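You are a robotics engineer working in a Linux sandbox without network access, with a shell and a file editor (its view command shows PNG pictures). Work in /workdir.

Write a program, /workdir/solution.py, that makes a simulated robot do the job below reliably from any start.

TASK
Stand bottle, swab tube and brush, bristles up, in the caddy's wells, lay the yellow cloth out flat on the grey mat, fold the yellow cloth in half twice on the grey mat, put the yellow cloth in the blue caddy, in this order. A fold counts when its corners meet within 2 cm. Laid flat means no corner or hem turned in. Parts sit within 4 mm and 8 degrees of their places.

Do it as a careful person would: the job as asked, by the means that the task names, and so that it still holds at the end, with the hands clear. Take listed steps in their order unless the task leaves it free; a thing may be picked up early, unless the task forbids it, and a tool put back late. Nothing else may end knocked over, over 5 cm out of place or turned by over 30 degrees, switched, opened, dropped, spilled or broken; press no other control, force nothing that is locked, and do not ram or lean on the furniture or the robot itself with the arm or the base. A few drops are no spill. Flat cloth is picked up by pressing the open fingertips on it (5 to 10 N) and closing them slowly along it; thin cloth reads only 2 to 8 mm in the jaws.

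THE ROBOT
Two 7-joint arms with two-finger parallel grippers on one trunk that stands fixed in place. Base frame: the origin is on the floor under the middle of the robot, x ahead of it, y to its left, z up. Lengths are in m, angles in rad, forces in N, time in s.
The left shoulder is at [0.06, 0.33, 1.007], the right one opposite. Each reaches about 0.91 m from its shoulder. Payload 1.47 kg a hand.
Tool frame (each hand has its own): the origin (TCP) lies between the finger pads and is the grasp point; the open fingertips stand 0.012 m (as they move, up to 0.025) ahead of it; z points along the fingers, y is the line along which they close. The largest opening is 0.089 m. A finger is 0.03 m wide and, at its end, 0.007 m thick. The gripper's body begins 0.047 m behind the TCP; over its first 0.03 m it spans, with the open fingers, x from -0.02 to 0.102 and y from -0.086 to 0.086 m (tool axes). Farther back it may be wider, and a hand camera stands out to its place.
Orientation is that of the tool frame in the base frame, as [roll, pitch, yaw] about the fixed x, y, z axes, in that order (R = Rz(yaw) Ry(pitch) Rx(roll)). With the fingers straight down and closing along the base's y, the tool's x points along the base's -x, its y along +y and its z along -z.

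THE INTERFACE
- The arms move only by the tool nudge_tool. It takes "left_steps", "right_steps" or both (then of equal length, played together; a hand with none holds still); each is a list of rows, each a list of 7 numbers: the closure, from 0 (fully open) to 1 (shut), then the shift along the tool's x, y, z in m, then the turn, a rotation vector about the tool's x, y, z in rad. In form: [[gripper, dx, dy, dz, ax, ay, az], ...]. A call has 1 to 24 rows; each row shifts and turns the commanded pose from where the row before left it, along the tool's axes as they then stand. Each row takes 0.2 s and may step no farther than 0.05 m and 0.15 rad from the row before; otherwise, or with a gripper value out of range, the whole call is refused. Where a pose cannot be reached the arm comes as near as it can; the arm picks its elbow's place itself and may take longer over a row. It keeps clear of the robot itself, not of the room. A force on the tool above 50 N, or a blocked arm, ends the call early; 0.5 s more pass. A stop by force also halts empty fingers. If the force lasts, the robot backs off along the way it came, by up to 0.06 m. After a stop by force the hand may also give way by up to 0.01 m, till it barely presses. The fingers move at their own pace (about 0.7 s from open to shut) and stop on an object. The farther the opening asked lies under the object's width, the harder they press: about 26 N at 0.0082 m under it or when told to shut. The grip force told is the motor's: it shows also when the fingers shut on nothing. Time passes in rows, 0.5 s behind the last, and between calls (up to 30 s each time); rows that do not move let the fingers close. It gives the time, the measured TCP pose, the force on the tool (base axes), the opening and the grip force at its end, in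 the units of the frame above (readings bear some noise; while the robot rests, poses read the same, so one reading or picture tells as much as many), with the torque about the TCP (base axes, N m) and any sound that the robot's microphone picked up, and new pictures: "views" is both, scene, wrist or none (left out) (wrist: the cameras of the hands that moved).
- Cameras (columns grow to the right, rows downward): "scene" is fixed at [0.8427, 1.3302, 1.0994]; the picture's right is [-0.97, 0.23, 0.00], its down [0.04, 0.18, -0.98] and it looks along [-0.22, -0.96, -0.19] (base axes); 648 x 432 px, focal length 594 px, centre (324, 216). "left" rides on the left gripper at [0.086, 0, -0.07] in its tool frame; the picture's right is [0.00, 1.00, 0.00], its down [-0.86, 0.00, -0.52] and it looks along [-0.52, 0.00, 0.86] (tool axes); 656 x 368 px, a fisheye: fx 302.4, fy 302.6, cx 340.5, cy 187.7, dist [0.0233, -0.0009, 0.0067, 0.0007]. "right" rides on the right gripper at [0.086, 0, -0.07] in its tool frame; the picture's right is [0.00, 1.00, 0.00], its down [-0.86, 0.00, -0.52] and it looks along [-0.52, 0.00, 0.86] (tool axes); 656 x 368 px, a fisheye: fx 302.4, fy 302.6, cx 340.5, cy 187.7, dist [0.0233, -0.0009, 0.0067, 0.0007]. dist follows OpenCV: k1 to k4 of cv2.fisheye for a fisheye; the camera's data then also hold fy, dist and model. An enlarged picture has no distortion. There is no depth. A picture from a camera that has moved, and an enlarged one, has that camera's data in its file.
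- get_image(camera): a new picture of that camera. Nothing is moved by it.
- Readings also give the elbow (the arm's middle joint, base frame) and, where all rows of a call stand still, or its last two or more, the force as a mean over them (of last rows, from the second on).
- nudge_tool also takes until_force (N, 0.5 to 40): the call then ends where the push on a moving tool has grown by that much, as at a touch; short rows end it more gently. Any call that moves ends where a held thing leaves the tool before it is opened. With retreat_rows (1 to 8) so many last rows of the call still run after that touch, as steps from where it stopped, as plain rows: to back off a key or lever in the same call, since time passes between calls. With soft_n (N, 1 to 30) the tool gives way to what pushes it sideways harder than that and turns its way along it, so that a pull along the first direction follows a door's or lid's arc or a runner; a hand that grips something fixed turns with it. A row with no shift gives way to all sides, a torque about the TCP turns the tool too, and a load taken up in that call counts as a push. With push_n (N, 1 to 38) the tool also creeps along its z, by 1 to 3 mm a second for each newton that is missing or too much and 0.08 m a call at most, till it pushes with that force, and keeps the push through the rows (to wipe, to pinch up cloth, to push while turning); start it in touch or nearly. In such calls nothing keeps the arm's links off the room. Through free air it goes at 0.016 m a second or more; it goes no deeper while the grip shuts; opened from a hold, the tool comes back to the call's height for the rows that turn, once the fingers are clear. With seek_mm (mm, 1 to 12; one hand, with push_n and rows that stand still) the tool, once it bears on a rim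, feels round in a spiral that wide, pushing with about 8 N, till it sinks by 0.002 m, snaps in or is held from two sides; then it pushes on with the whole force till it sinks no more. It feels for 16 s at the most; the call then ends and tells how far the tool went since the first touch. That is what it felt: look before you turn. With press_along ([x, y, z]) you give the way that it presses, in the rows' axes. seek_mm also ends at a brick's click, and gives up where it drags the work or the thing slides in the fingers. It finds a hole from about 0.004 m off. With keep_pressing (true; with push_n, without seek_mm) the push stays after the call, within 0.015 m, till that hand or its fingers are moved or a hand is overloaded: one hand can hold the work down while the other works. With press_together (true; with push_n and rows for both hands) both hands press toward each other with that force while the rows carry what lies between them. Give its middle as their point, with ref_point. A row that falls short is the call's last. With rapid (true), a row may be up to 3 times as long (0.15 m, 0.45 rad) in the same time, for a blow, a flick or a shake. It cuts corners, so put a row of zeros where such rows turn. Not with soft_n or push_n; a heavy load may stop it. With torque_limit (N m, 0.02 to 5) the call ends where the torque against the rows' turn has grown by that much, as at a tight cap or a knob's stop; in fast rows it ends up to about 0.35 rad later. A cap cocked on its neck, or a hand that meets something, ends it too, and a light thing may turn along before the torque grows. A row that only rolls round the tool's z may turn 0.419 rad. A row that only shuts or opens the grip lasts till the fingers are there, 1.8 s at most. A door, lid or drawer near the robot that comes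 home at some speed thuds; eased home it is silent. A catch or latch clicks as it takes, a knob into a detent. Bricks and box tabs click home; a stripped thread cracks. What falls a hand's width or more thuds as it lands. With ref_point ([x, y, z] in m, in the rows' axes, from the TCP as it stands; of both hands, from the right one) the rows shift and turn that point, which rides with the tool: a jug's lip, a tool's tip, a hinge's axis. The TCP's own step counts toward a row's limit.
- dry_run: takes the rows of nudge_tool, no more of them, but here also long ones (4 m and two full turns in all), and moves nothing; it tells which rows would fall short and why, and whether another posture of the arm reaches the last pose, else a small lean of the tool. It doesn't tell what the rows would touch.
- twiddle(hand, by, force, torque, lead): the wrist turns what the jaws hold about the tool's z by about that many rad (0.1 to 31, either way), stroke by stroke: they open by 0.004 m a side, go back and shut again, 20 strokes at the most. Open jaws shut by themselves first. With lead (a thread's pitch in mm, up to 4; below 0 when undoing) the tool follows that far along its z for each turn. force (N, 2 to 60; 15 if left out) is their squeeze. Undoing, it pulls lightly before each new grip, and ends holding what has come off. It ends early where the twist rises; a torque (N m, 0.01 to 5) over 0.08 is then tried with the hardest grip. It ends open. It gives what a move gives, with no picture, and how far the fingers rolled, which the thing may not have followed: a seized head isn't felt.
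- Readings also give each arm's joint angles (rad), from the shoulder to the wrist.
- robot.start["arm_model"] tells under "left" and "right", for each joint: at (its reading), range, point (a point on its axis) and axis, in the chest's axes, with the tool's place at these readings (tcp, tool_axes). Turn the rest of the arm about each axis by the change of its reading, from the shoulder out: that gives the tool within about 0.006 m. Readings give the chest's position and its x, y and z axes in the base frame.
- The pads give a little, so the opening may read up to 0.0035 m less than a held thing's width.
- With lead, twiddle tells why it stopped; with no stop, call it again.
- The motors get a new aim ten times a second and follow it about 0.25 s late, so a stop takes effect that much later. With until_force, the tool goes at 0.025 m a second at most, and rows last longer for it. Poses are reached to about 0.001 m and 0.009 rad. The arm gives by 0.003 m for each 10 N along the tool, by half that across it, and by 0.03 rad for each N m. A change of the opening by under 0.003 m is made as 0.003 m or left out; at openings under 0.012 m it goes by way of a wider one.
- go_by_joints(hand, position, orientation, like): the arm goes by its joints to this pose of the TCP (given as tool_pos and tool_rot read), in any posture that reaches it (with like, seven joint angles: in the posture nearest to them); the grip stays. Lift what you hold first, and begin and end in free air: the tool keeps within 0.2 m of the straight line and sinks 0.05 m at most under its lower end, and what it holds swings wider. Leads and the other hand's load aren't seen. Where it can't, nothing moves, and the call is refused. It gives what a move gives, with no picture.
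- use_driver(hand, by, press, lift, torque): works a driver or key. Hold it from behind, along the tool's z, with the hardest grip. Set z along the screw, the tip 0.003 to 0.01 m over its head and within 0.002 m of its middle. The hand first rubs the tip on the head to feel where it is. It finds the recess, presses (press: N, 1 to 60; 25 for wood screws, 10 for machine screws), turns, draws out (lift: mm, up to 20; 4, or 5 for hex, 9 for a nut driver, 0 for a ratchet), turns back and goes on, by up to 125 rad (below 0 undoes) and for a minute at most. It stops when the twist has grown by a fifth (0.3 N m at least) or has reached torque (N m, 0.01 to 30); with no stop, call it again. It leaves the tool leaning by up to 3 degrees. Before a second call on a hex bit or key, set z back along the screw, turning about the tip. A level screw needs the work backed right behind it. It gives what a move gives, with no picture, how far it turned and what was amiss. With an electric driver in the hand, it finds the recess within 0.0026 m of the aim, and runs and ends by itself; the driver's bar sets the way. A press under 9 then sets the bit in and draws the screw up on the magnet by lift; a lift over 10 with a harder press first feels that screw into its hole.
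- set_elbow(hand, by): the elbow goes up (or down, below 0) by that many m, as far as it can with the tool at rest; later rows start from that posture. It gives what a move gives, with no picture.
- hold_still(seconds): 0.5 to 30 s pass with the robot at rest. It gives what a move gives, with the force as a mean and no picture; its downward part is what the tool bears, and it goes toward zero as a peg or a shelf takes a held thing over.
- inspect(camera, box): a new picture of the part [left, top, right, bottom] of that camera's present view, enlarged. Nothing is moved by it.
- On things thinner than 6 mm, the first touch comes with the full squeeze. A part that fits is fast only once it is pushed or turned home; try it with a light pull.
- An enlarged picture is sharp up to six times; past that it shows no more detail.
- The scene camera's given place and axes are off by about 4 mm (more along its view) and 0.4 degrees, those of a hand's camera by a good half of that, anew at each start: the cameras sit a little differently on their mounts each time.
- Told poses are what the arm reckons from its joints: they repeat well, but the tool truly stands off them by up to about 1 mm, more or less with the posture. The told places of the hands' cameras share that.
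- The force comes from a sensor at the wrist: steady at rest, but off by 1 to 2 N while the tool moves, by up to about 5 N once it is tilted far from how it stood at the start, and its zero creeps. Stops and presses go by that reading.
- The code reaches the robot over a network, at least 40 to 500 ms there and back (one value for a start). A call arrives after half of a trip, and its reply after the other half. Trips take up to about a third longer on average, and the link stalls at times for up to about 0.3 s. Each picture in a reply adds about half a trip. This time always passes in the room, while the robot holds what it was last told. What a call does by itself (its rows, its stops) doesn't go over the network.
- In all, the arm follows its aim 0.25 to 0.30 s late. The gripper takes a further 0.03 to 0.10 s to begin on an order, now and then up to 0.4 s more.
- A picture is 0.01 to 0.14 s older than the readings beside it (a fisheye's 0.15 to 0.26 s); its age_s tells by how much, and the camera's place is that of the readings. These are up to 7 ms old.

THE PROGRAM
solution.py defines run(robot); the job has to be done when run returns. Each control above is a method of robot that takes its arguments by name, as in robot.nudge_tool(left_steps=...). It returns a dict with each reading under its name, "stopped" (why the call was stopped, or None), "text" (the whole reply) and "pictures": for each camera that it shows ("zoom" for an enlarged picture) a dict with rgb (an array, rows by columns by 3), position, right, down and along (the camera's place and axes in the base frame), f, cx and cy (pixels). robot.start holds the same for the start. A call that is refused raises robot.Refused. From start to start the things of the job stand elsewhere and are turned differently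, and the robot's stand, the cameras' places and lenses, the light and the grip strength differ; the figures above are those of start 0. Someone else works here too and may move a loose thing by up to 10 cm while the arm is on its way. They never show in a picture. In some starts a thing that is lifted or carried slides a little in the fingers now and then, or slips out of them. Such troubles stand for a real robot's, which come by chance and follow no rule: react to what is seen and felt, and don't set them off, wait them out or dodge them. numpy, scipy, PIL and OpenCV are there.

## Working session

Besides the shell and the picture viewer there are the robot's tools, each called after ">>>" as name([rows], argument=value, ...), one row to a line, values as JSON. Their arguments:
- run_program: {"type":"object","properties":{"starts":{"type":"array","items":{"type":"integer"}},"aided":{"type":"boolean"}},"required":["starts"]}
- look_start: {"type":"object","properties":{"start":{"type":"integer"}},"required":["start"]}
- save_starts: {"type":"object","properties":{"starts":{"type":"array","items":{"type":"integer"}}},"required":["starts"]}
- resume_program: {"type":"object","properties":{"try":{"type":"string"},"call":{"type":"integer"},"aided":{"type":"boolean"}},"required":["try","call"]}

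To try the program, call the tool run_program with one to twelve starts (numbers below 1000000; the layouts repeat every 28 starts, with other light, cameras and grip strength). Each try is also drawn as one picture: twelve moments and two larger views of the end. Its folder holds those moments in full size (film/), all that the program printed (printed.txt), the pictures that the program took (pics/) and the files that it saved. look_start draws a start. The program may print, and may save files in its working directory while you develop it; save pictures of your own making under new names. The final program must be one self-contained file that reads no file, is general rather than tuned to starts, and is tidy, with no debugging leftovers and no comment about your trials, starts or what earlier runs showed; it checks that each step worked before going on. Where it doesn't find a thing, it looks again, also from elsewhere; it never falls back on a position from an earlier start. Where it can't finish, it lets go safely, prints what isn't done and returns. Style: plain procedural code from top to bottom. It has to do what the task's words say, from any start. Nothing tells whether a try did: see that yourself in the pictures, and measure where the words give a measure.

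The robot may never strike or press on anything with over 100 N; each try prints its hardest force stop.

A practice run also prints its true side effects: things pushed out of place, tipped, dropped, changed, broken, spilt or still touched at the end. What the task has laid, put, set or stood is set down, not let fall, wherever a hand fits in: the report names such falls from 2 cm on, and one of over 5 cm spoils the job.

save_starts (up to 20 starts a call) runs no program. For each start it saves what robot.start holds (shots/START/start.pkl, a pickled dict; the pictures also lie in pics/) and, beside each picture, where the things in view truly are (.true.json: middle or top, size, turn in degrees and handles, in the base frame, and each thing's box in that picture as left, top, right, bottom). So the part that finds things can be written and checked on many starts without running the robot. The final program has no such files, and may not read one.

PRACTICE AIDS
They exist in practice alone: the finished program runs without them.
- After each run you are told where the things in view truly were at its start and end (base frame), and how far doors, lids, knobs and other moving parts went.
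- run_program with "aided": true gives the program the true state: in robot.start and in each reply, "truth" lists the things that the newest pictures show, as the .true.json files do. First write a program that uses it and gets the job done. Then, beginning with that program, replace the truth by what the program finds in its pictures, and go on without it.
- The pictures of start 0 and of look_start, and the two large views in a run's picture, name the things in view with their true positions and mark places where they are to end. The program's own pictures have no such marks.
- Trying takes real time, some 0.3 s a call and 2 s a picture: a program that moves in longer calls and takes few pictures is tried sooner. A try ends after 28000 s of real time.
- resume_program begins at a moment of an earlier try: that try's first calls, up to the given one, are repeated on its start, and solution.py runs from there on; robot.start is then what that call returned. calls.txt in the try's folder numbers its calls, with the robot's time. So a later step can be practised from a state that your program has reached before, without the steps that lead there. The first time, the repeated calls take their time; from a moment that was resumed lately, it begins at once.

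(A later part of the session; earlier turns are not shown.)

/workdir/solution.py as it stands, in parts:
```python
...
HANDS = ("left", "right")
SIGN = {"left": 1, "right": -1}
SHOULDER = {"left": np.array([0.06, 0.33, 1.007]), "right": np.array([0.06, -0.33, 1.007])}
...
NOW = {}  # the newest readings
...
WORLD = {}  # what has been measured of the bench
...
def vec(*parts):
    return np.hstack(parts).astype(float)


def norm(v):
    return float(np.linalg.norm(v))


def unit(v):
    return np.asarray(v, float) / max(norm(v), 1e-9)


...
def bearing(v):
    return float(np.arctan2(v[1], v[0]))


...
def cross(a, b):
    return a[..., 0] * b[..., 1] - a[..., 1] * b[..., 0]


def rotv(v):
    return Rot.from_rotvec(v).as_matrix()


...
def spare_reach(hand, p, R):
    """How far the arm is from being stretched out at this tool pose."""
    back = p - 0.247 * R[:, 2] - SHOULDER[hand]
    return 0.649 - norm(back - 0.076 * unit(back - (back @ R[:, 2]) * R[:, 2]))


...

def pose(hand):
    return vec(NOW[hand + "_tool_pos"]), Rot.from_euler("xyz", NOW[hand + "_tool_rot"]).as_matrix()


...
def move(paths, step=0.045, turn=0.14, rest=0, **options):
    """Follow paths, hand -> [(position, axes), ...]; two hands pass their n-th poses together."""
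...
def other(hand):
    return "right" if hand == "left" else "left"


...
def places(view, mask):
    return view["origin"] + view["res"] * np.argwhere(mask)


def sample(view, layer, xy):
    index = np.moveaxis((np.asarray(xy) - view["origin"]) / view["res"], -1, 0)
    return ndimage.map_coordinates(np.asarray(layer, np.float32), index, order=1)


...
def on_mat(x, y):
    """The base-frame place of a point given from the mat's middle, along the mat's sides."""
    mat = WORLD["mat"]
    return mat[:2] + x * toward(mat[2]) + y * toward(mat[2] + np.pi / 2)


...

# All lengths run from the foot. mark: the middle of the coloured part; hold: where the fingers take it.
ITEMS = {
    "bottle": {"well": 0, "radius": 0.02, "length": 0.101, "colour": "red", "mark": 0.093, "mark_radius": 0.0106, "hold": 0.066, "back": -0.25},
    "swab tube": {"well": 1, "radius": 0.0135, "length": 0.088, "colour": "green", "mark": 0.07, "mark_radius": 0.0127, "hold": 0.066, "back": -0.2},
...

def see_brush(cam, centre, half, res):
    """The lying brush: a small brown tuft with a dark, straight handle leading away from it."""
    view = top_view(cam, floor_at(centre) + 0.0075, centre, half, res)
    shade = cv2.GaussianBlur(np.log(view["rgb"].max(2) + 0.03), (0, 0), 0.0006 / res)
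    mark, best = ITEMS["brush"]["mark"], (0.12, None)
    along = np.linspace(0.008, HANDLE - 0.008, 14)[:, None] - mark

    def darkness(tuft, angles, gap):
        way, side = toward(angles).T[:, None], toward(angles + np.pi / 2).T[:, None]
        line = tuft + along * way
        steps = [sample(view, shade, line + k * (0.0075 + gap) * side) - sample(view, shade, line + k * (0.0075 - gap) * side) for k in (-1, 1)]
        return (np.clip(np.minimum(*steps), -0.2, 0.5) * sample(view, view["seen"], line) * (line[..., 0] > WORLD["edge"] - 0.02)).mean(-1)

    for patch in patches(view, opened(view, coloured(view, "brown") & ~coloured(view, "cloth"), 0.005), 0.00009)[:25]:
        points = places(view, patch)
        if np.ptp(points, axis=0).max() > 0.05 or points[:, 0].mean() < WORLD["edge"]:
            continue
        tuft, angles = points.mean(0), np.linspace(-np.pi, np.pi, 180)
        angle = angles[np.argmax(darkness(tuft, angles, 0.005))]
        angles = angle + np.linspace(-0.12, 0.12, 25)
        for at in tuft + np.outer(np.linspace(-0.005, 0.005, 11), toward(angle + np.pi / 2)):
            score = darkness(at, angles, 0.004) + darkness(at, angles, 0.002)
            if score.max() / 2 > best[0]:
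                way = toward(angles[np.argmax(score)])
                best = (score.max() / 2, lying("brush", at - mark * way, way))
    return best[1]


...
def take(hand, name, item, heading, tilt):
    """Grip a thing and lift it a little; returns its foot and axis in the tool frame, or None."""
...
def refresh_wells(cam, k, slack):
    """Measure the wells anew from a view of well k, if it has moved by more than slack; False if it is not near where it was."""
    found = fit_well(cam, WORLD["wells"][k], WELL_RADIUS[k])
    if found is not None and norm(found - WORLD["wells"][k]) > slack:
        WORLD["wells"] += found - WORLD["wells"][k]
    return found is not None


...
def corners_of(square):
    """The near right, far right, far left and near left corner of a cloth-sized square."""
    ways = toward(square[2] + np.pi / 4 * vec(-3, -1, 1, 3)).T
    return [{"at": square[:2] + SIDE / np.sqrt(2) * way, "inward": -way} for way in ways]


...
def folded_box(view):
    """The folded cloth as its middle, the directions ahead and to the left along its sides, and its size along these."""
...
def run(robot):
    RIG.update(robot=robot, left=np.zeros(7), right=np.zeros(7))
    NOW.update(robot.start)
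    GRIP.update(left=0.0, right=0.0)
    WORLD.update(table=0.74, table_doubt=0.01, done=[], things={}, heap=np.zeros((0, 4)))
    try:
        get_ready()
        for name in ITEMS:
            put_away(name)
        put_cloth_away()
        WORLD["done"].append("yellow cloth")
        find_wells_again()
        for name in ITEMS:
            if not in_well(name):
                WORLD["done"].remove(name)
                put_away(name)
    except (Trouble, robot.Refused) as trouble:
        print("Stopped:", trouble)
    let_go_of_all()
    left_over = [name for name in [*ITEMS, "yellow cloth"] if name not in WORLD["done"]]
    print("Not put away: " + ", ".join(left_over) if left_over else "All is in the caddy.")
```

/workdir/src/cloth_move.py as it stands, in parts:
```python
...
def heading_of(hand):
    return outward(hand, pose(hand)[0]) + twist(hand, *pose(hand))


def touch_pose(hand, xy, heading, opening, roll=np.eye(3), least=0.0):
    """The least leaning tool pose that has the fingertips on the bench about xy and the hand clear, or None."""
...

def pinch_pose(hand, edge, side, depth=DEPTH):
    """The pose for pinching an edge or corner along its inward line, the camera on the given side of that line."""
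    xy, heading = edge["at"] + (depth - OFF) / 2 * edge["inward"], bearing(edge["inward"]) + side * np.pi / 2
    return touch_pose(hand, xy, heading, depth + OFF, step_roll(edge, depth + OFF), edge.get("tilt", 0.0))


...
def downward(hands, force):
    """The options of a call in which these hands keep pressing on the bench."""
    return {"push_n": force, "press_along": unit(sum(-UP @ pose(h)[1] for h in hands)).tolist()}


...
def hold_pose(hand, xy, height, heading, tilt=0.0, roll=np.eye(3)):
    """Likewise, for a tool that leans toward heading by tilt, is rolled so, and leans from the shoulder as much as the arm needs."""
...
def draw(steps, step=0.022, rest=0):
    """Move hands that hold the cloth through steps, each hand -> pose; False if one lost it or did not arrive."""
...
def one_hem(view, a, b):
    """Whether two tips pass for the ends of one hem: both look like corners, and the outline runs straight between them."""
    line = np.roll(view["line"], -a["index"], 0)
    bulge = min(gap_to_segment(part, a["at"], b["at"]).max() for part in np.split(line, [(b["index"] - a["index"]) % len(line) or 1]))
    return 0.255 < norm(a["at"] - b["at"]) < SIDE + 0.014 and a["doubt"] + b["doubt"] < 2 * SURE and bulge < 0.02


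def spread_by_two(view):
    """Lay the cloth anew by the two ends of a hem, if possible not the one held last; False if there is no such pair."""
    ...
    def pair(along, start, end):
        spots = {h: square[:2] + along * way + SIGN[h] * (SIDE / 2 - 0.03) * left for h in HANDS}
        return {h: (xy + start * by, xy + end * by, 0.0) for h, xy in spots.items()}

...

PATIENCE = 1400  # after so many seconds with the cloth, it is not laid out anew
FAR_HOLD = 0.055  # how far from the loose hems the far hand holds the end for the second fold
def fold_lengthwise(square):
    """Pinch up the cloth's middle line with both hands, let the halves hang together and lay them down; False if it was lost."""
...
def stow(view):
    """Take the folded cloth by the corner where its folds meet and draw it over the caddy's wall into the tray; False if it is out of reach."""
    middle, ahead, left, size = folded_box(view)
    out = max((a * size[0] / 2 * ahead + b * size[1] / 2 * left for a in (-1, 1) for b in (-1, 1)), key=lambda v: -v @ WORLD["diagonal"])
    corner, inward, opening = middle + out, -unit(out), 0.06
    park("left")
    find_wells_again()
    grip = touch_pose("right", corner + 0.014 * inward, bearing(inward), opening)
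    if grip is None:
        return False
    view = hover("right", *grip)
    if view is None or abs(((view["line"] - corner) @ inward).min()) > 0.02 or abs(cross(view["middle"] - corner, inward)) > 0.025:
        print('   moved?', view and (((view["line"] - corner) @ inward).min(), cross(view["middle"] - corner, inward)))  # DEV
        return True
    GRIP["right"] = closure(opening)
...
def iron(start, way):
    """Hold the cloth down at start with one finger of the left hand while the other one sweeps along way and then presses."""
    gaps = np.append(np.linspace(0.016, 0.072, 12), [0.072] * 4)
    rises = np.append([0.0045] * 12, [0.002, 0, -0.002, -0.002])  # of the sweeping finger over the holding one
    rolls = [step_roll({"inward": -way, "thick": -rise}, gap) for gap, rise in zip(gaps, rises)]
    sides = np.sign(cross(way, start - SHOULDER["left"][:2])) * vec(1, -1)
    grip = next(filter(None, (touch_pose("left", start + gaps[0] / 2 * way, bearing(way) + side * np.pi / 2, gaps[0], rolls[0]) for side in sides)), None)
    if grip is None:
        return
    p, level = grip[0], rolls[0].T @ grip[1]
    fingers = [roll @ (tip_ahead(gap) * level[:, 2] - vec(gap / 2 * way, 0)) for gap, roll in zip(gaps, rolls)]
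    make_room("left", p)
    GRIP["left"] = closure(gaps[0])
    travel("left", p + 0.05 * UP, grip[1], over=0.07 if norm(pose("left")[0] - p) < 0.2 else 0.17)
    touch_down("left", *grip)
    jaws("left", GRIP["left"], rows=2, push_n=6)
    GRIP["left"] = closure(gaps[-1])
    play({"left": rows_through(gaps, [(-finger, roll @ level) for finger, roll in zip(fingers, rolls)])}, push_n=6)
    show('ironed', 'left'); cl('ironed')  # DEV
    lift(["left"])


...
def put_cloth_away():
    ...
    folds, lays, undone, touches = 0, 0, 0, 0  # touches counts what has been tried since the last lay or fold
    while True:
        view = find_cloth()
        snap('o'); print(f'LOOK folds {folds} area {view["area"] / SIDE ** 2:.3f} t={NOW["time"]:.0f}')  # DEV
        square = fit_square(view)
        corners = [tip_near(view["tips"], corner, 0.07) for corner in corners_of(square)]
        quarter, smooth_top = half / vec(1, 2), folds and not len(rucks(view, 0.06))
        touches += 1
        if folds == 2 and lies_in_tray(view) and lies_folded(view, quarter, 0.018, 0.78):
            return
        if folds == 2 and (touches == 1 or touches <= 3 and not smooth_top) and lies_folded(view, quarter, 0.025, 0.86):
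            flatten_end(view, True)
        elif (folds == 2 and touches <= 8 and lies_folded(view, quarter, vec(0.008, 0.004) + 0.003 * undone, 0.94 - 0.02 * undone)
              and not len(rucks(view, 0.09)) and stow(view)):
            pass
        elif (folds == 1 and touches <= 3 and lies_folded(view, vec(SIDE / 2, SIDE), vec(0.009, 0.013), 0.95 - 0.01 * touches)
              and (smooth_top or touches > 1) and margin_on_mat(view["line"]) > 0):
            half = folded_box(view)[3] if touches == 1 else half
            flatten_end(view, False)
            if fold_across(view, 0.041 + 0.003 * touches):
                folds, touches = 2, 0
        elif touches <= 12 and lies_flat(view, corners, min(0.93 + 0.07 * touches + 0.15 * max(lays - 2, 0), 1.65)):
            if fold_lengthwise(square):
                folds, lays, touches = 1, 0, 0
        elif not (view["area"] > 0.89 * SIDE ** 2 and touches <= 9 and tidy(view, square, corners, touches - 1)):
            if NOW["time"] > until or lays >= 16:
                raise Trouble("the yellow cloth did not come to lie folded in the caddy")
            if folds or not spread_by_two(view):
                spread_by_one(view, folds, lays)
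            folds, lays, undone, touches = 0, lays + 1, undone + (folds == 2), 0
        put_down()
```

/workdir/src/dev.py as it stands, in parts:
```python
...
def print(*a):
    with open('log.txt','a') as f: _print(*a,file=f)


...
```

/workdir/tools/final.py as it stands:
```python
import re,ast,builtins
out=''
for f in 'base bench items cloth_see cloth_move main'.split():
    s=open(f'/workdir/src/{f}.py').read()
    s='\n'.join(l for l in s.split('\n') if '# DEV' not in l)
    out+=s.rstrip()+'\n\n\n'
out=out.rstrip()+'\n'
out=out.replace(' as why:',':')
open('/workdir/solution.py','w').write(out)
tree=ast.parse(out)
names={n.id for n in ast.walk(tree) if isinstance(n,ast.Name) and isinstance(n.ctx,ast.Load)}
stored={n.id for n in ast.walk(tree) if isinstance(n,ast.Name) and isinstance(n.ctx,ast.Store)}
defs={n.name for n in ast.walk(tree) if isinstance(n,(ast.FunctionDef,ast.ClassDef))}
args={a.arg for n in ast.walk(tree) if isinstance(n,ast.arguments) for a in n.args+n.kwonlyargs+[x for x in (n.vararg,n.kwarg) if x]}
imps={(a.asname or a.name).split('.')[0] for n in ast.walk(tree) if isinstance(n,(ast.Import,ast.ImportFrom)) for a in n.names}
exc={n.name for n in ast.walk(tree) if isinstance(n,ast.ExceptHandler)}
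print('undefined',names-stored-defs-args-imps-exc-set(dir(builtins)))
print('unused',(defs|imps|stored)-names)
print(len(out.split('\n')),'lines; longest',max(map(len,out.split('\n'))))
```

```bash
cd /workdir && sed -n 860,1105p solution.py; cat src/dev.py | cut -c1-160 | head -40; sed -n 1,57p src/cdev.py | cut -c1-170
```

```text
    else:
        aim = outward("right", xy) - 1.0
        if abs(wrap(way[0] - bearing(item["axis"]))) > 1:
            aim = outward(hand, xy) + np.pi / 2
        R = lean(way[0] + aim - bearing(item["axis"]), way[1])
        there = dict(lying(name, xy - (spec["hold"] - 0.01) * toward(aim), toward(aim)), laid=True)
    if carry(hand, name, held, there["foot"] + CLEAR * UP, R):
        set_down(hand, name)
        WORLD["things"][name] = there


def refresh_wells(cam, k, slack):
    """Measure the wells anew from a view of well k, if it has moved by more than slack; False if it is not near where it was."""
    found = fit_well(cam, WORLD["wells"][k], WELL_RADIUS[k])
    if found is not None and norm(found - WORLD["wells"][k]) > slack:
        WORLD["wells"] += found - WORLD["wells"][k]
    return found is not None


def lower_into_well(hand, over, R):
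    """Lower the held thing from over its well, and feel round for the hole if it bears on the rim; returns how deep it went."""
    go(hand, vec(over[:2], pose(hand)[0][2]), R, step=0.02, rest=2)
    if not holds(hand):
        return 0.0
    go(hand, over - (WELL_DEPTH + 0.005) * UP, R, step=0.004, until_force=3.5)
    if holds(hand) and over[2] - pose(hand)[0][2] < 0.008:
        jaws(hand, 1.0, rows=3, push_n=8, seek_mm=6, press_along=(-UP @ R).tolist())
        if over[2] - pose(hand)[0][2] > 0.008:
            WORLD["wells"][:, :2] += (pose(hand)[0] - over)[:2] / 2
    return over[2] - pose(hand)[0][2]


def stand_in_well(name, item, way):
    hand, k = "right", ITEMS[name]["well"]
    held = take(hand, name, item, *way)
    if held is None:
        return
    well, heading = WORLD["wells"][k], outward(hand, WORLD["wells"][k])
    if item["stands"]:
        R, back = lean(heading, way[1]), -0.045 * toward(heading)
    else:
        # Turning it up with the fingers still pointing sideways keeps the wrist above the hand.
        heading -= 0.5
        R, back = lean(heading, way[1] + np.pi / 2), -0.13 * toward(heading) + 0.075 * toward(heading - np.pi / 2)
        if not carry(hand, name, held, vec(middle_of(name, item), item["foot"][2] + CLEAR), lean(way[0], way[1] + np.pi / 2)):
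            return
    if not carry(hand, name, held, well + vec(back, CLEAR + 0.008), R):
        return
    if not (item["stands"] or NOW[hand + "_joint angles"][5] > 0.3) or not refresh_wells(picture(hand), k, 0.002 if item["stands"] else 0.0035):
        put_back(hand, name, item, held, way)
        park(hand, plain=True)
        find_wells_again()
        return
    well = WORLD["wells"][k]
    depth = lower_into_well(hand, well - R @ held[0] - (0 if item["stands"] else 0.0018) * R[:, 2], R)
    if depth > 0.008 or not holds(hand):
        let_go(hand, name)
        WORLD["things"][name] = standing(well - WELL_DEPTH * UP)
    else:
        shift(hand, CLEAR * UP)
        put_back(hand, name, item, (held[0] + min(depth, 0) * held[1], held[1]), way)


def put_back(hand, name, item, held, way):
    """Return a held thing to where it was taken, for a fresh grip."""
    turned = (vec(middle_of(name, item), item["foot"][2] + CLEAR), lean(way[0], way[1] + np.pi / 2))
    if (item["stands"] or carry(hand, name, held, *turned)) and carry(hand, name, held, item["foot"] + CLEAR * UP, lean(*way)):
        set_down(hand, name)
        WORLD["things"][name] = item


def in_well(name):
    """Look whether a thing stands in its well, top up and all the way down."""
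    spec = ITEMS[name]
    foot = WORLD["wells"][spec["well"]] - WELL_DEPTH * UP
    cam = look("right", foot, 0.29)
    at, size = see_mark(cam, name, foot, 0.04, 0.0004, foot[2])
    return at is not None and norm(at - foot[:2]) < 0.009 and 0.75 < size < (1.5 if name == "brush" else 1.15)


def near_its_well(name, within):
    item = WORLD["things"].get(name)
    return item is not None and item["stands"] and norm((item["foot"] - WORLD["wells"][ITEMS[name]["well"]])[:2]) < within


def put_away(name):
    for _ in range(12):
        item = find_item(name)
        if near_its_well(name, 0.11):
            find_wells_again()
        hand = worker_for(middle_of(name, item))
        way = choose_grip(hand, name, item, True) if hand == "right" else None
        level = not item["stands"] or len({floor_at(item["foot"] + [0, y, 0]) for y in (-0.02, 0.02)}) == 1
        if way is not None and level and not near_its_well(name, 0.008):
            stand_in_well(name, item, way)
        elif not near_its_well(name, 0.008):
            ways = [(h, choose_grip(h, name, item, False)) for h in (hand, other(hand))]
            hand, way = next(((h, w) for h, w in ways if w is not None), (None, None))
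            if way is None:
                raise Trouble(f"the {name} is out of reach")
            pass_on(hand, name, item, way)
        if near_its_well(name, 0.008) and in_well(name):
            WORLD["done"].append(name)
            return
    raise Trouble(f"the {name} did not go into its well")


def get_ready():
    """Bring the arms into their plain posture and measure the bench, the mat and the caddy."""
    for hand in HANDS:
        unwind(hand, *view_pose(hand, *next(survey_poses(hand))))
    find_mat()
    WORLD["table"] = feel_height("right", on_mat(-0.11, -0.11)) - 0.002
    WORLD["table_doubt"] = 0.0005
    calibrate_on_wells()
    note_obstacles(look("left", *next(survey_poses("left"))))


# ---------------------------------------------------------------- seeing the cloth

SIDE = 0.298
PITCH = 0.002  # the spacing of the points of an outline
SURE = 2.4  # the doubt below which a tip is taken for a true corner


def see_cloth(cam, centre, half, res=0.001):
    """The cloth in a top view: its mask, and its outline as evenly spaced points that run anticlockwise; or None."""
    view = top_view(cam, WORLD["table"] + 0.003, centre, half, res)
    red, green, blue = cv2.split(view["rgb"])
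    yellow = (np.minimum(red, green) - blue) / np.maximum(np.maximum(red, green), 0.05)
    x = view["origin"][0] + res * np.arange(len(red))[:, None]
    mask = view["seen"] & (yellow > np.where(x < WORLD["edge"], 0.5, 0.34)) & (red > 0.08) & (green < 1.1 * red)
    mask |= ~opened(view, ~mask, 0.014) & view["seen"] & (yellow > 0.12)  # the sheen on a crest is pale
    found = [m for m in patches(view, opened(view, mask, 0.003), 0.0006) if np.percentile(yellow[m], 70) > 0.5]
    if not found:
        return None
    mask = ndimage.binary_fill_holes(found[0])
    line = max(cv2.findContours(mask.astype(np.uint8), cv2.RETR_EXTERNAL, cv2.CHAIN_APPROX_NONE)[0], key=len)[:, 0, ::-1]
    line = view["origin"] + res * ndimage.gaussian_filter1d(line.astype(float), 1.2, axis=0, mode="wrap")
    if cross(line, np.roll(line, -1, 0)).sum() < 0:
        line = line[::-1]
    run = np.cumsum(np.linalg.norm(line - np.roll(line, 1, 0), axis=1))
    line = np.column_stack([np.interp(np.arange(0, run[-1], PITCH), run, line[:, i], period=run[-1]) for i in range(2)])
    free = sample(view, ndimage.binary_erosion(view["seen"], iterations=3), line) > 0.9
    view.update(mask=mask, line=line, free=free, area=mask.sum() * res ** 2, middle=places(view, mask).mean(0))
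    return view


def fit_line(points):
    """Middle and direction (from the first point on) of the line through points, and their scatter about it."""
    middle = points.mean(0)
    _, size, axes = np.linalg.svd(points - middle, full_matrices=False)
    return middle, axes[0] * np.sign(axes[0] @ (points[-1] - points[0])), size[1] / np.sqrt(len(points))


def meet(a, u, b, v):
    return a + u * cross(b - a, v) / cross(u, v)


def tips(view):
    """The outline's jutting points; doubt is low where one looks like a true corner that lies flat."""
    line, count = view["line"], len(view["line"])
    back, on = np.roll(line, 9, 0) - line, np.roll(line, -9, 0) - line
    angle = np.arctan2(cross(on, back), (on * back).sum(1)) % (2 * np.pi)
    shade = cv2.GaussianBlur(np.log(view["rgb"][..., 0] + 0.03), (0, 0), 0.0015 / view["res"])
    found = []
    for i in np.flatnonzero((angle == ndimage.minimum_filter1d(angle, 19, mode="wrap")) & (angle < 2.55)):
        arms = [(i + side * np.arange(3, 22)) % count for side in (-1, 1)]
        if not view["free"][np.hstack([arm[:12] for arm in arms])].all():
            continue
        (a, u, rough_a), (b, v, rough_b) = (fit_line(line[arm[view["free"][arm]]]) for arm in arms)
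        spread, inward = np.arctan2(cross(v, u), u @ v) % (2 * np.pi), unit(u + v)
        if spread > 2.7:
            continue
        blunt = norm(meet(a, u, b, v) - line[i]) if spread > 0.3 else 0.02
        patch = line[i] + np.array([r * toward(bearing(inward) + t * spread) for r in np.linspace(0.012, 0.045, 8) for t in np.linspace(-0.33, 0.33, 7)])
        parts = [abs(spread - np.pi / 2) / 0.2, max(blunt - 0.002, 0) / 0.003, (rough_a + rough_b) / 0.0012, sample(view, shade, patch).std() / 0.04]
        found.append({"at": meet(a, u, b, v) if blunt < 0.004 else line[i], "inward": inward, "doubt": sum(parts), "index": i,
                      })
    return found


def find_cloth():
    """The whole cloth from high above, looking where it was last and then all over the bench."""
    xy = WORLD["cloth"]
    views = [(hand, *v) for pair in zip(*map(survey_poses, HANDS)) for hand, v in zip(HANDS, pair)]
    for wide in [None, None, *views]:
        view = see_cloth(look(*wide), *BENCH, 0.003) if wide else {"middle": xy}
        for _ in range(3):
            if view is None:
                break
            xy = view["middle"]
            view = see_cloth(look("left" if xy[1] > on_mat(0, 0.12)[1] else "right", xy - vec(0.115, 0), 0.45, 0.0), xy, 0.34)
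            if view is not None and (view["free"].all() or norm(view["middle"] - xy) < 0.02):
                WORLD["cloth"] = view["middle"]
                view["tips"] = tips(view)
                return view
    raise Trouble("the yellow cloth was not found")


def jutting_part(view):
    """The point of the outline that is likeliest to be near a corner and easy to reach, and the way into the cloth from it."""
    line = view["line"]
    jut = np.linalg.norm(line - view["middle"], axis=1) - 0.6 * np.maximum(np.linalg.norm(line - SHOULDER["left"][:2], axis=1), 0.55)
    for tip in view["tips"]:
        jut[tip["index"]] += 0.012 * max(4 - tip["doubt"], 0) ** 2
    xy, body = line[np.argmax(jut)], places(view, view["mask"])
    return xy, unit(body[np.linalg.norm(body - xy, axis=1) < 0.06].mean(0) - xy)


def fit_square(view):
    """Middle and turn of the cloth-sized square on whose sides most of the outline lies."""
    line, offsets, best = view["line"] - view["middle"], np.arange(-0.06, 0.06, 0.0015), (-np.inf, None)
    for turn in WORLD["mat"][2] + np.arange(-np.pi / 4, np.pi / 4, 0.012):
        axes = toward(turn + vec(0, np.pi / 2)).T
        beyond = np.abs((line @ axes.T)[..., None] - offsets) - SIDE / 2
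        score = (np.exp(-(beyond / 0.004) ** 2) - (beyond > 0.008)).sum(0)
        if score.max(1).sum() > best[0]:
            best = (score.max(1).sum(), vec(view["middle"] + offsets[score.argmax(1)] @ axes, turn))
    return best[1]


def corners_of(square):
    """The near right, far right, far left and near left corner of a cloth-sized square."""
    ways = toward(square[2] + np.pi / 4 * vec(-3, -1, 1, 3)).T
    return [{"at": square[:2] + SIDE / np.sqrt(2) * way, "inward": -way} for way in ways]


def tip_near(found, corner, within):
    """The tip that best passes for a corner which is expected about there, or None."""
    near = [t for t in found if norm(t["at"] - corner["at"]) < within and t["inward"] @ corner["inward"] > 0.6]
    return min(near, key=lambda t: norm(t["at"] - corner["at"]) + 0.003 * t["doubt"], default=None)


def margin_on_mat(points):
    axes = toward(WORLD["mat"][2] + vec(0, np.pi / 2))
    return MAT / 2 - np.abs((points - on_mat(0, 0)) @ axes).max()


def lies_flat(view, corners, ease):
    """Whether the cloth is on the mat with four flat corners and four straight hems of full length; ease widens the limits."""
    if None in corners:
        return False
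    at = np.array([t["at"] for t in corners])
    sides = np.linalg.norm(at - np.roll(at, 1, 0), axis=1)
    dent = np.min([gap_to_segment(view["line"], at[k - 1], at[k]) for k in range(4)], 0).max()
import pickle as _pk, time as _tm, os as _os
np.set_printoptions(precision=4, suppress=True, linewidth=200)

_print=print
def print(*a):
    with open('log.txt','a') as f: _print(*a,file=f)


def show(tag, hand=None):
    s = f"[{NOW['time']:.1f}] {tag} stop={(NOW.get('stopped') or '')[:70]}"
    for h in ([hand] if hand else HANDS):
        s += f" | {h[0]} p={pose(h)[0]} w={width(h):.4f} gf={NOW[h+'_gripper_force']} F={NOW[h+'_ft_force']}"
    print(s)


def truth(name):
    for t in NOW.get("truth", []) or []:
        if name in t["name"]:
            return t


def cl(tag):
    t=truth('cloth')
    if t: print('   ',tag,'own',str(t.get('own_corners')).replace(' ',''),'open',t.get('lies_open'),'top',t.get('top_z'), {k:v for k,v in t.items() if k not in 
    return t


def dev_begin(robot, **world):
    RIG.update(robot=robot, left=np.zeros(7), right=np.zeros(7))
    NOW.update(robot.start)
    WORLD.update(table=0.74, table_doubt=0.001)
    WORLD.update(world)
    for h in HANDS:
        GRIP[h] = 1.0 if NOW[h + "_gripper_force"] > 4 else float(np.clip(1 - NOW[h + "_gripper_width"] / OPEN, 0, 1))
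LAST={'n':0}
_picture=picture
def picture(hand):
    LAST['cam']=_picture(hand); return LAST['cam']

def cl(tag):
    t=truth('cloth')
    if t:
        c=np.array(t['own_corners'])
        d={f'{i}{j}':int(round(1000*norm(c[i]-c[j]))) for i in range(4) for j in range(i+1,4)}
        print('  @'+tag,'open',t.get('lies_open'),'top',t.get('top_z'),str(np.round(c*1000-[0,0,740]).astype(int).tolist()).replace(' ',''),{k:v for k,v in d.items() if v
    return t

def snap(tag):
    LAST['n']+=1; tag=f"{LAST['n']:02d}{tag}"
    t = cl(tag)
    _pk.dump((LAST['cam'], t, {h: pose(h) for h in HANDS}), open(f'snap_{tag}.pkl', 'wb'))

def side_view(tag, p, half=0.09):
    cam=RIG.setdefault('scene', None) or call('get_image',camera='scene')['pictures']['scene']; RIG['scene']=cam
    d=vec(p)-cam['position']; z=d@cam['along']; u=cam['cx']+cam['f']*(d@cam['right'])/z; v=cam['cy']+cam['f']*(d@cam['down'])/z; h=half*cam['f']/z
    im=call('inspect',camera='scene',box=[int(u-h),int(v-h*0.66),int(u+h),int(v+h*0.66)])['pictures']['zoom']['rgb']
    RIG['n']=RIG.get('n',0)+1
    im=cv2.resize(np.ascontiguousarray(im[...,::-1]),(480,320)); cv2.putText(im,tag,(3,14),0,0.5,(255,0,255),1)
    cv2.imwrite(f"sv_{RIG['n']:02d}.png",im); cl(tag)

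def cloth_only(mat_y):
    mat_y=mat_y or (0.13 if start_number() in (1,8,9,16,27) else 0.08)
    WORLD.update(edge=0.495,mat=vec(0.71,mat_y,0),done=[],things={},heap=np.array([[0.75,0.41,0,0]]),
                 wells=np.array([[0.783,-0.178,0.78],[0.783,-0.2475,0.78],[0.783,-0.308,0.78]])+[0,mat_y-0.08,0])

def hand_view(tag,hand):
    im=picture(hand)['rgb']; RIG['n']=RIG.get('n',0)+1
    im=cv2.resize(np.ascontiguousarray(im[100:340,160:520,::-1]),(480,320)); cv2.putText(im,tag+' '+hand,(3,14),0,0.5,(255,0,255),1)
    cv2.imwrite(f"sv_{RIG['n']:02d}.png",im)

VAR={}
def start_number():
    T={0:(785,421),1:(766,458),2:(773,434),3:(779,399),4:(768,396),5:(767,403),6:(791,406),7:(773,410),8:(743,467),9:(757,437),10:(758,416),11:(774,381),12:(773,393),13:(
    c=np.array(truth('cloth')['centre'][:2])*1000
    return min(T,key=lambda k:norm(c-T[k]))

def which(robot):
    T={3: [112.6, 111.6, 109.2, 97.4, 98.5, 93.4], 23: [133.1, 129.9, 122.4, 125.3, 123.1, 115.4], 93: [106.8, 97.7, 90.2, 112.8, 104.7, 96.1], 8: [137.9, 127.4, 119.5, 1
    v=np.hstack([robot.start['pictures'][c]['rgb'].mean((0,1)) for c in ('scene','left')])
    return min(T,key=lambda k:norm(T[k]-v))


def closeup(xy):
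    look('left', xy - vec(0.02,0.0), 0.2, 0.0); snap('c')


def near_corner(p):
    t=truth('cloth')
    if not t: return ''
    d=np.linalg.norm(np.array(t['own_corners'])[:,:len(p)]-p,axis=1)
    return f'c{d.argmin()}:{d.min()*1000:.0f}'
```

```bash
cd /workdir && awk 'length>140 {print NR": "length}' solution.py | wc -l; awk 'length>150 {print NR": "$0}' solution.py; python3 -c "import black" ; python3 -c "import yapf"; python3 -c "import autopep8"
```

```text
28
803:         xy, R = vec(*(np.interp(t * run[-1], run, corners[:, i]) for i in range(2))), R0 @ rotv(min(t * count * 0.089 / max(norm(spin), 1e-6), 1) * spin if not upright else t * spin)
1035:         patch = line[i] + np.array([r * toward(bearing(inward) + t * spread) for r in np.linspace(0.012, 0.045, 8) for t in np.linspace(-0.33, 0.33, 7)])
1302:         draw([{h: hold_pose(h, on_mat(-0.04, SIGN[h] * y if h == "left" or len(hands) == 2 else y), z, share * heading_of(h)) for h in hands} for y, z, share in spots])
1372:     draw([abreast(on_mat(end - ahead * back, aside), height, span - loose, turn + ahead * inset / span, headings) for back, height, loose in way], 0.02)
1503:     hems = sorted(({"right": 0, "left": 3}, {"right": 1, "left": 2}), key=lambda hem: sum(moves[k] @ goals[k]["inward"] - norm(moves[k]) / 2 for k in hem.values()))
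1523:     grip = next(filter(None, (touch_pose(hand, xy, bearing(way) + side * np.pi / 2, 0.003) for side in np.sign(cross(way, xy - SHOULDER[hand][:2])) * vec(1, -1))), None)
1539:     gap, corner = max(((gap * (tip is None or tip["doubt"] > 2.6 or gap > 0.03), corner) for gap, tip, corner in zip(gaps, corners, corners_of(square))), key=lambda pair: pair[0])
1675:     grip = next(filter(None, (touch_pose("left", start + gaps[0] / 2 * way, bearing(way) + side * np.pi / 2, gaps[0], rolls[0]) for side in sides)), None)
Traceback (most recent call last):
  File "<string>", line 1, in <module>
    import black
ModuleNotFoundError: No module named 'black'
Traceback (most recent call last):
  File "<string>", line 1, in <module>
    import yapf
ModuleNotFoundError: No module named 'yapf'
Traceback (most recent call last):
  File "<string>", line 1, in <module>
    import autopep8
ModuleNotFoundError: No module named 'autopep8'
```

```bash
cd /workdir && awk 'length>140 && length<=150 {print NR": "$0}' solution.py
```

```text
520:     "bottle": {"well": 0, "radius": 0.02, "length": 0.101, "colour": "red", "mark": 0.093, "mark_radius": 0.0106, "hold": 0.066, "back": -0.25},
521:     "swab tube": {"well": 1, "radius": 0.0135, "length": 0.088, "colour": "green", "mark": 0.07, "mark_radius": 0.0127, "hold": 0.066, "back": -0.2},
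522:     "brush": {"well": 2, "radius": 0.0075, "length": 0.128, "colour": "brown", "mark": 0.118, "mark_radius": 0.0065, "hold": 0.079, "back": 0.0},
559:         steps = [sample(view, shade, line + k * (0.0075 + gap) * side) - sample(view, shade, line + k * (0.0075 - gap) * side) for k in (-1, 1)]
587:     return places(view, mask).mean(0), ndimage.distance_transform_edt(ndimage.binary_fill_holes(mask)).max() * res * top / spec["mark_radius"]
607:         steps = [sample(view, shade, line + k * (spec["radius"] + 0.002) * side) - sample(view, shade, line + k * (spec["radius"] - 0.002) * side)
632:         WORLD["heap"] = np.column_stack([places(view, cloth[0]), np.full(len(depth), 0.006), WORLD["table"] + np.minimum(0.06, 1.5 * depth)])
818:     ways = [carry_way(name, held, pose(hand), goal, WORLD["edge"] + lane, ramp) for lane in (0, 0.08, 0.11, 0.15, 0.2) for ramp in (0.1, 0.5)]
845:         reach = [spare_reach(h, vec(xy, WORLD["table"] + z), R) for way in leans for h, R in way.items() for z in (0.035, 0.15 if stands else 0.09)]
908:     if not (item["stands"] or NOW[hand + "_joint angles"][5] > 0.3) or not refresh_wells(picture(hand), k, 0.002 if item["stands"] else 0.0035):
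1036:         parts = [abs(spread - np.pi / 2) / 0.2, max(blunt - 0.002, 0) / 0.003, (rough_a + rough_b) / 0.0012, sample(view, shade, patch).std() / 0.04]
1125:     fine, coarse = (cv2.GaussianBlur(shade, (0, 0), blur / view["res"]) / np.maximum(cv2.GaussianBlur(weight, (0, 0), blur / view["res"]), 0.001)
1212:     return [[closure(gap), *((p1 - p0) @ R0), *Rot.from_matrix(R0.T @ R1).as_rotvec()] for gap, (p0, R0), (p1, R1) in zip(gaps[1:], poses, poses[1:])]
1346:     steps = [abreast(middle + t * (xy - middle), 0.04 + t * (height - 0.04), norm(across) - 0.002 - 0.012 * np.sqrt(t), turn + (1 - t) * askew,
1458:         if unit(across)[1] > 0.45 and turns[0] * turns[1] > 0 and one_hem(view, a, b) and pinch_pose("left", a, 1) and pinch_pose("right", b, -1):
1481:     move({h: [(pose(h)[0] + vec(end - start, 0), pose(h)[1])] for h, (start, end, _) in strokes.items()}, step=0.006, **downward(strokes, 7))
1487:     """Press so far inside the tips at both ends of a hem and slide them to the corners of a square on the mat; False if they are too far off."""
1573:         return {h: hold_pose(h, xy + SIGN[h] * half * toward(turn + np.pi / 2), height, turn - SIGN[h] * np.pi / 2, 0, rolled) for h in HANDS}
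1640:     """Take the folded cloth by the corner where its folds meet and draw it over the caddy's wall into the tray; False if it is out of reach."""
1661:     draw([{"right": hold_pose("right", goal + x * ahead + y * left, height, bearing(ahead) + turn)} for x, y, height, turn in way], 0.02, rest=1)
```

```bash
cd /workdir && mkdir -p bak1 && cp src/{base,bench,items,cloth_see,cloth_move,main}.py bak1/ && python3 - <<'E'
def edit(f,*pairs):
    p=f'src/{f}.py'; s=open(p).read()
    for a,b in pairs:
        assert s.count(a)==1,(f,a,s.count(a))
        s=s.replace(a,b)
    open(p,'w').write(s)
edit('base',
('''def pose(hand):
    return vec(NOW''','''def report(text):
    print(f"{NOW['time']:5.0f} s: {text}")


def pose(hand):
    return vec(NOW'''))
edit('items',
('''"colour": "red", "mark": 0.093, "mark_radius": 0.0106, "hold"''','''"colour": "red",
               "mark": 0.093, "mark_radius": 0.0106, "hold"'''),
('''"colour": "green", "mark": 0.07,''','''"colour": "green",
                  "mark": 0.07,'''),
('''"colour": "brown", "mark": 0.118,''','''"colour": "brown",
              "mark": 0.118,'''),
('''hold: where the fingers take it.
''','''hold: where the fingers take it.
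# back: the tool's lean when it takes the thing lying, so as to turn it up for its well.
'''),
('''        steps = [sample(view, shade, line + k * (0.0075 + gap) * side) - sample(view, shade, line + k * (0.0075 - gap) * side) for k in (-1, 1)]
''','''        steps = [step_across(view, shade, line + 0.0075 * k * side, gap * k * side) for k in (-1, 1)]
'''),
('''        steps = [sample(view, shade, line + k * (spec["radius"] + 0.002) * side) - sample(view, shade, line + k * (spec["radius"] - 0.002) * side)
                 for k in (-1, 1)]
''','''        steps = [step_across(view, shade, line + spec["radius"] * k * side, 0.002 * k * side) for k in (-1, 1)]
'''),
('''def see_brush(cam''','''def step_across(view, shade, line, gap):
    """How much brighter the picture is to one side of these points than to the other."""
    return sample(view, shade, line + gap) - sample(view, shade, line - gap)


def see_brush(cam'''),
('''    return places(view, mask).mean(0), ndimage.distance_transform_edt(ndimage.binary_fill_holes(mask)).max() * res * top / spec["mark_radius"]
''','''    radius = ndimage.distance_transform_edt(ndimage.binary_fill_holes(mask)).max() * res * top
    return places(view, mask).mean(0), radius / spec["mark_radius"]
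'''),
('''        WORLD["heap"] = np.column_stack([places(view, cloth[0]), np.full(len(depth), 0.006), WORLD["table"] + np.minimum(0.06, 1.5 * depth)])
''','''        tops = WORLD["table"] + np.minimum(0.06, 1.5 * depth)
        WORLD["heap"] = np.column_stack([places(view, cloth[0]), np.full(len(depth), 0.006), tops])
'''),
('''        xy, R = vec(*(np.interp(t * run[-1], run, corners[:, i]) for i in range(2))), R0 @ rotv(min(t * count * 0.089 / max(norm(spin), 1e-6), 1) * spin if not upright else t * spin)
''','''        xy = vec(*(np.interp(t * run[-1], run, corners[:, i]) for i in range(2)))
        R = R0 @ rotv((t if upright else min(t * count * 0.089 / max(norm(spin), 1e-6), 1)) * spin)
'''),
('''WORLD["edge"] + lane, ramp) for lane in''','''WORLD["edge"] + lane, ramp)
            for lane in'''),
('''        reach = [spare_reach(h, vec(xy, WORLD["table"] + z), R) for way in''','''        reach = [spare_reach(h, vec(xy, WORLD["table"] + z), R)
                 for way in'''),
('''    if not (item["stands"] or NOW[hand + "_joint angles"][5] > 0.3) or not refresh_wells(''','''    wrist_free = item["stands"] or NOW[hand + "_joint angles"][5] > 0.3
    if not wrist_free or not refresh_wells('''),
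('''            WORLD["done"].append(name)
''','''            WORLD["done"].append(name)
            report(f"the {name} stands in its well")
'''))
edit('cloth_see',
('''* spread) for r in np.linspace(0.012, 0.045, 8)''','''* spread)
                                    for r in np.linspace(0.012, 0.045, 8)'''),
('''        parts = [abs(spread - np.pi / 2) / 0.2, max(blunt - 0.002, 0) / 0.003, (rough_a + rough_b) / 0.0012, sample(view, shade, patch).std() / 0.04]
''','''        doubt = (abs(spread - np.pi / 2) / 0.2 + max(blunt - 0.002, 0) / 0.003 + (rough_a + rough_b) / 0.0012
                 + sample(view, shade, patch).std() / 0.04)
'''),
('''"doubt": sum(parts), "index": i,
                      "parts": np.array(parts),  # DEV
                      })''','''"doubt": doubt, "index": i})'''),
('''    fine, coarse = (cv2.GaussianBlur(shade, (0, 0), blur / view["res"]) / np.maximum(cv2.GaussianBlur(weight, (0, 0), blur / view["res"]), 0.001)
                    for blur in (0.0015, 0.006))
''','''    fine, coarse = (cv2.GaussianBlur(shade, (0, 0), blur) / np.maximum(cv2.GaussianBlur(weight, (0, 0), blur), 0.001)
                    for blur in (0.0015 / view["res"], 0.006 / view["res"]))
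'''))
edit('cloth_move',
('''.as_rotvec()] for gap, (p0, R0)''','''.as_rotvec()]
            for gap, (p0, R0)'''),
('''        draw([{h: hold_pose(h, on_mat(-0.04, SIGN[h] * y if h == "left" or len(hands) == 2 else y), z, share * heading_of(h)) for h in hands} for y, z, share in spots])
''','''        sides = SIGN if len(hands) == 2 else {hands[0]: 1}
        draw([{h: hold_pose(h, on_mat(-0.04, sides[h] * y), z, share * heading_of(h)) for h in hands} for y, z, share in spots])
'''),
('''norm(across) - 0.002 - 0.012 * np.sqrt(t), turn + (1 - t) * askew,
                     {h:''','''norm(across) - 0.002 - 0.012 * np.sqrt(t),
                     turn + (1 - t) * askew, {h:'''),
('''inset / span, headings) for back''','''inset / span, headings)
          for back'''),
('''        if unit(across)[1] > 0.45 and turns[0] * turns[1] > 0 and one_hem(view, a, b) and pinch_pose("left", a, 1) and pinch_pose("right", b, -1):
''','''        if (unit(across)[1] > 0.45 and turns[0] * turns[1] > 0 and one_hem(view, a, b)
                and pinch_pose("left", a, 1) and pinch_pose("right", b, -1)):
'''),
('''    move({h: [(pose(h)[0] + vec(end - start, 0), pose(h)[1])] for h, (start, end, _) in strokes.items()}, step=0.006, **downward(strokes, 7))
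''','''    paths = {h: [(pose(h)[0] + vec(end - start, 0), pose(h)[1])] for h, (start, end, _) in strokes.items()}
    move(paths, step=0.006, **downward(strokes, 7))
'''),
('''"""Press so far inside the tips at both ends of a hem and slide them to the corners of a square on the mat; False if they are too far off."""''',
 '''"""Press so far inside both tips of a hem and slide them to the corners of a square on the mat; False if they are too far off."""'''),
('''"left": 2}), key=lambda hem:''','''"left": 2}),
                  key=lambda hem:'''),
('''def pinch_pose(hand, edge''','''def stroke_pose(hand, xy, way, opening, roll=np.eye(3)):
    """Likewise, with the fingers closing along way and the camera on whichever side of that line the arm can take."""
    sides = np.sign(cross(way, xy - SHOULDER[hand][:2])) * vec(1, -1)
    return next(filter(None, (touch_pose(hand, xy, bearing(way) + side * np.pi / 2, opening, roll) for side in sides)), None)


def pinch_pose(hand, edge'''),
('''    grip = next(filter(None, (touch_pose(hand, xy, bearing(way) + side * np.pi / 2, 0.003) for side in np.sign(cross(way, xy - SHOULDER[hand][:2])) * vec(1, -1))), None)
''','''    grip = stroke_pose(hand, xy, way, 0.003)
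'''),
('''    sides = np.sign(cross(way, start - SHOULDER["left"][:2])) * vec(1, -1)
    grip = next(filter(None, (touch_pose("left", start + gaps[0] / 2 * way, bearing(way) + side * np.pi / 2, gaps[0], rolls[0]) for side in sides)), None)
''','''    grip = stroke_pose("left", start + gaps[0] / 2 * way, way, gaps[0], rolls[0])
'''),
('''    gap, corner = max(((gap * (tip is None or tip["doubt"] > 2.6 or gap > 0.03), corner) for gap, tip, corner in zip(gaps, corners, corners_of(square))), key=lambda pair: pair[0])
''','''    missing = [gap * (tip is None or tip["doubt"] > 2.6 or gap > 0.03) for gap, tip in zip(gaps, corners)]
    gap, corner = max(missing), corners_of(square)[np.argmax(missing)]
'''),
('''turn - SIGN[h] * np.pi / 2, 0, rolled) for h in HANDS}''','''turn - SIGN[h] * np.pi / 2, 0, rolled)
                for h in HANDS}'''),
('''"""Take the folded cloth by the corner where its folds meet and draw it over the caddy's wall into the tray; False if it is out of reach."""''',
 '''"""Take the folded cloth by the corner where its folds meet and draw it over the wall into the tray; False if it is out of reach."""'''),
('''    draw([{"right": hold_pose("right", goal + x * ahead + y * left, height, bearing(ahead) + turn)} for x, y, height, turn in way], 0.02, rest=1)
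''','''    steps = [{"right": hold_pose("right", goal + x * ahead + y * left, height, bearing(ahead) + turn)} for x, y, height, turn in way]
    draw(steps, 0.02, rest=1)
'''),
('''    corner, inward, opening = middle + out, -unit(out), 0.06
''','''    corner, inward, opening = middle + out, -unit(out), 0.06
    report(f"the cloth is folded twice, to {size[0]:.3f} by {size[1]:.3f} m")
'''),
('''            half = folded_box(view)[3] if touches == 1 else half
''','''            half = folded_box(view)[3] if touches == 1 else half
            report(f"the cloth is folded once, to {half[0]:.3f} by {half[1]:.3f} m")
'''),
('''            if fold_lengthwise(square):
''','''            report("the cloth lies flat on the mat")
            if fold_lengthwise(square):
'''),
('''            if folds or not spread_by_two(view):
''','''            report("the fold is not good enough; spreading the cloth anew" if folds else "spreading the cloth")
            if folds or not spread_by_two(view):
'''),
('''0.018, 0.78):
            return
''','''0.018, 0.78):
            report("the folded cloth lies in the caddy")
            return
'''),
('PATIENCE = 1400','PATIENCE = 1000'))
edit('main',
('''    except (Trouble, robot.Refused) as trouble:
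        print("Stopped:", trouble)''','''    except (Trouble, ValueError, robot.Refused) as trouble:
        report(f"stopped, because {trouble}")'''))
E
grep -n "def stroke_pose" -B12 src/cloth_move.py | head -30; python3 tools/final.py; awk 'length>140 {print NR": "length}' solution.py; tail -82 solution.py
```

```text
25-        p = vec(xy - touch[:2], WORLD["table"] + 0.002 + tip_drop(R, opening))
26-        if spare_reach(hand, p + 0.05 * UP, R) > 0.005:
27-            free = abs(twist(hand, p, R)) < 2.7 and xy[0] > WORLD["edge"] + 0.02 and clearance(p, R, opening, obstacles(None)) > 0.004
28-            return (p, R) if free else None
29-    return None
30-
31-
32-def step_roll(edge, gap):
33-    """The roll that keeps the outer finger on the mat while the inner one, so far from it, stands on an edge's layers."""
34-    return rotv(edge.get("thick", 0) / (max(gap, 0.016) + 0.007) * np.cross(vec(edge["inward"], 0), UP))
35-
36-
37:def stroke_pose(hand, xy, way, opening, roll=np.eye(3)):
undefined set()
unused {'_'}
1810 lines; longest 140
    rough, end = rucks(view, 0.06) - middle, size[1] / 2
    for along in (size[0] / 2 - 0.04, 0.025 - size[0] / 2) if whole else ():
        inmost = (rough[np.abs(rough @ ahead - along) < 0.045] @ left).min(initial=end)
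        iron(middle + along * ahead + np.clip(inmost - 0.02, 0.015 - end, end - 0.084) * left, left)
    way = unit(ahead + left)
    iron(middle + size[0] / 2 * ahead + end * left - 0.088 * way, way)


def put_cloth_away():
    """Look at the cloth and take the next step that its state calls for, till it lies folded in the tray."""
    WORLD.update(cloth=WORLD["heap"][:, :2].mean(0) if len(WORLD["heap"]) else on_mat(0, 0), heap=np.zeros((0, 4)))
    until, half = NOW["time"] + PATIENCE, vec(SIDE / 2, SIDE)
    folds, lays, undone, touches = 0, 0, 0, 0  # touches counts what has been tried since the last lay or fold
    while True:
        view = find_cloth()
        square = fit_square(view)
        corners = [tip_near(view["tips"], corner, 0.07) for corner in corners_of(square)]
        quarter, smooth_top = half / vec(1, 2), folds and not len(rucks(view, 0.06))
        touches += 1
        if folds == 2 and lies_in_tray(view) and lies_folded(view, quarter, 0.018, 0.78):
            report("the folded cloth lies in the caddy")
            return
        if folds == 2 and (touches == 1 or touches <= 3 and not smooth_top) and lies_folded(view, quarter, 0.025, 0.86):
            flatten_end(view, True)
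        elif (folds == 2 and touches <= 8 and lies_folded(view, quarter, vec(0.008, 0.004) + 0.003 * undone, 0.94 - 0.02 * undone)
              and not len(rucks(view, 0.09)) and stow(view)):
            pass
        elif (folds == 1 and touches <= 3 and lies_folded(view, vec(SIDE / 2, SIDE), vec(0.009, 0.013), 0.95 - 0.01 * touches)
              and (smooth_top or touches > 1) and margin_on_mat(view["line"]) > 0):
            half = folded_box(view)[3] if touches == 1 else half
            report(f"the cloth is folded once, to {half[0]:.3f} by {half[1]:.3f} m")
            flatten_end(view, False)
            if fold_across(view, 0.041 + 0.003 * touches):
                folds, touches = 2, 0
        elif touches <= 12 and lies_flat(view, corners, min(0.93 + 0.07 * touches + 0.15 * max(lays - 2, 0), 1.65)):
            report("the cloth lies flat on the mat")
            if fold_lengthwise(square):
                folds, lays, touches = 1, 0, 0
        elif not (view["area"] > 0.89 * SIDE ** 2 and touches <= 9 and tidy(view, square, corners, touches - 1)):
            if NOW["time"] > until or lays >= 16:
                raise Trouble("the yellow cloth did not come to lie folded in the caddy")
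            report("the fold is not good enough; spreading the cloth anew" if folds else "spreading the cloth")
            if folds or not spread_by_two(view):
                spread_by_one(view, folds, lays)
            folds, lays, undone, touches = 0, lays + 1, undone + (folds == 2), 0
        put_down()


# ---------------------------------------------------------------- the job

def let_go_of_all():
    """Set down whatever a hand still holds and take both hands clear."""
    for hand in HANDS:
        if GRIP[hand] == 1 and width(hand) > 0.01:
            set_down(hand, "bottle")
    if "wells" in WORLD:
        put_down()
    for hand in HANDS:
        park(hand)


def run(robot):
    RIG.update(robot=robot, left=np.zeros(7), right=np.zeros(7))
    NOW.update(robot.start)
    GRIP.update(left=0.0, right=0.0)
    WORLD.update(table=0.74, table_doubt=0.01, done=[], things={}, heap=np.zeros((0, 4)))
    try:
        get_ready()
        for name in ITEMS:
            put_away(name)
        put_cloth_away()
        WORLD["done"].append("yellow cloth")
        find_wells_again()
        for name in ITEMS:
            if not in_well(name):
                WORLD["done"].remove(name)
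                put_away(name)
    except (Trouble, ValueError, robot.Refused) as trouble:
        report(f"stopped, because {trouble}")
    let_go_of_all()
    left_over = [name for name in [*ITEMS, "yellow cloth"] if name not in WORLD["done"]]
    print("Not put away: " + ", ".join(left_over) if left_over else "All is in the caddy.")
```

```bash
cd /workdir && python3 - <<'E'
p='src/cloth_move.py'; s=open(p).read()
a=s.index('def stroke_pose'); b=s.index('def pinch_pose'); blk=s[a:b]
s=s[:a]+s[b:]
s=s.replace('def step_roll',blk+'def step_roll',1)
open(p,'w').write(s)
E
python3 tools/final.py; grep -nE "truth|open\(|pickle|DEV|snap\(|show\(|\bcl\(" solution.py; cp solution.py final_v1.py; python3 -c "import solution"
```

```text
undefined set()
unused {'_'}
1810 lines; longest 140
```

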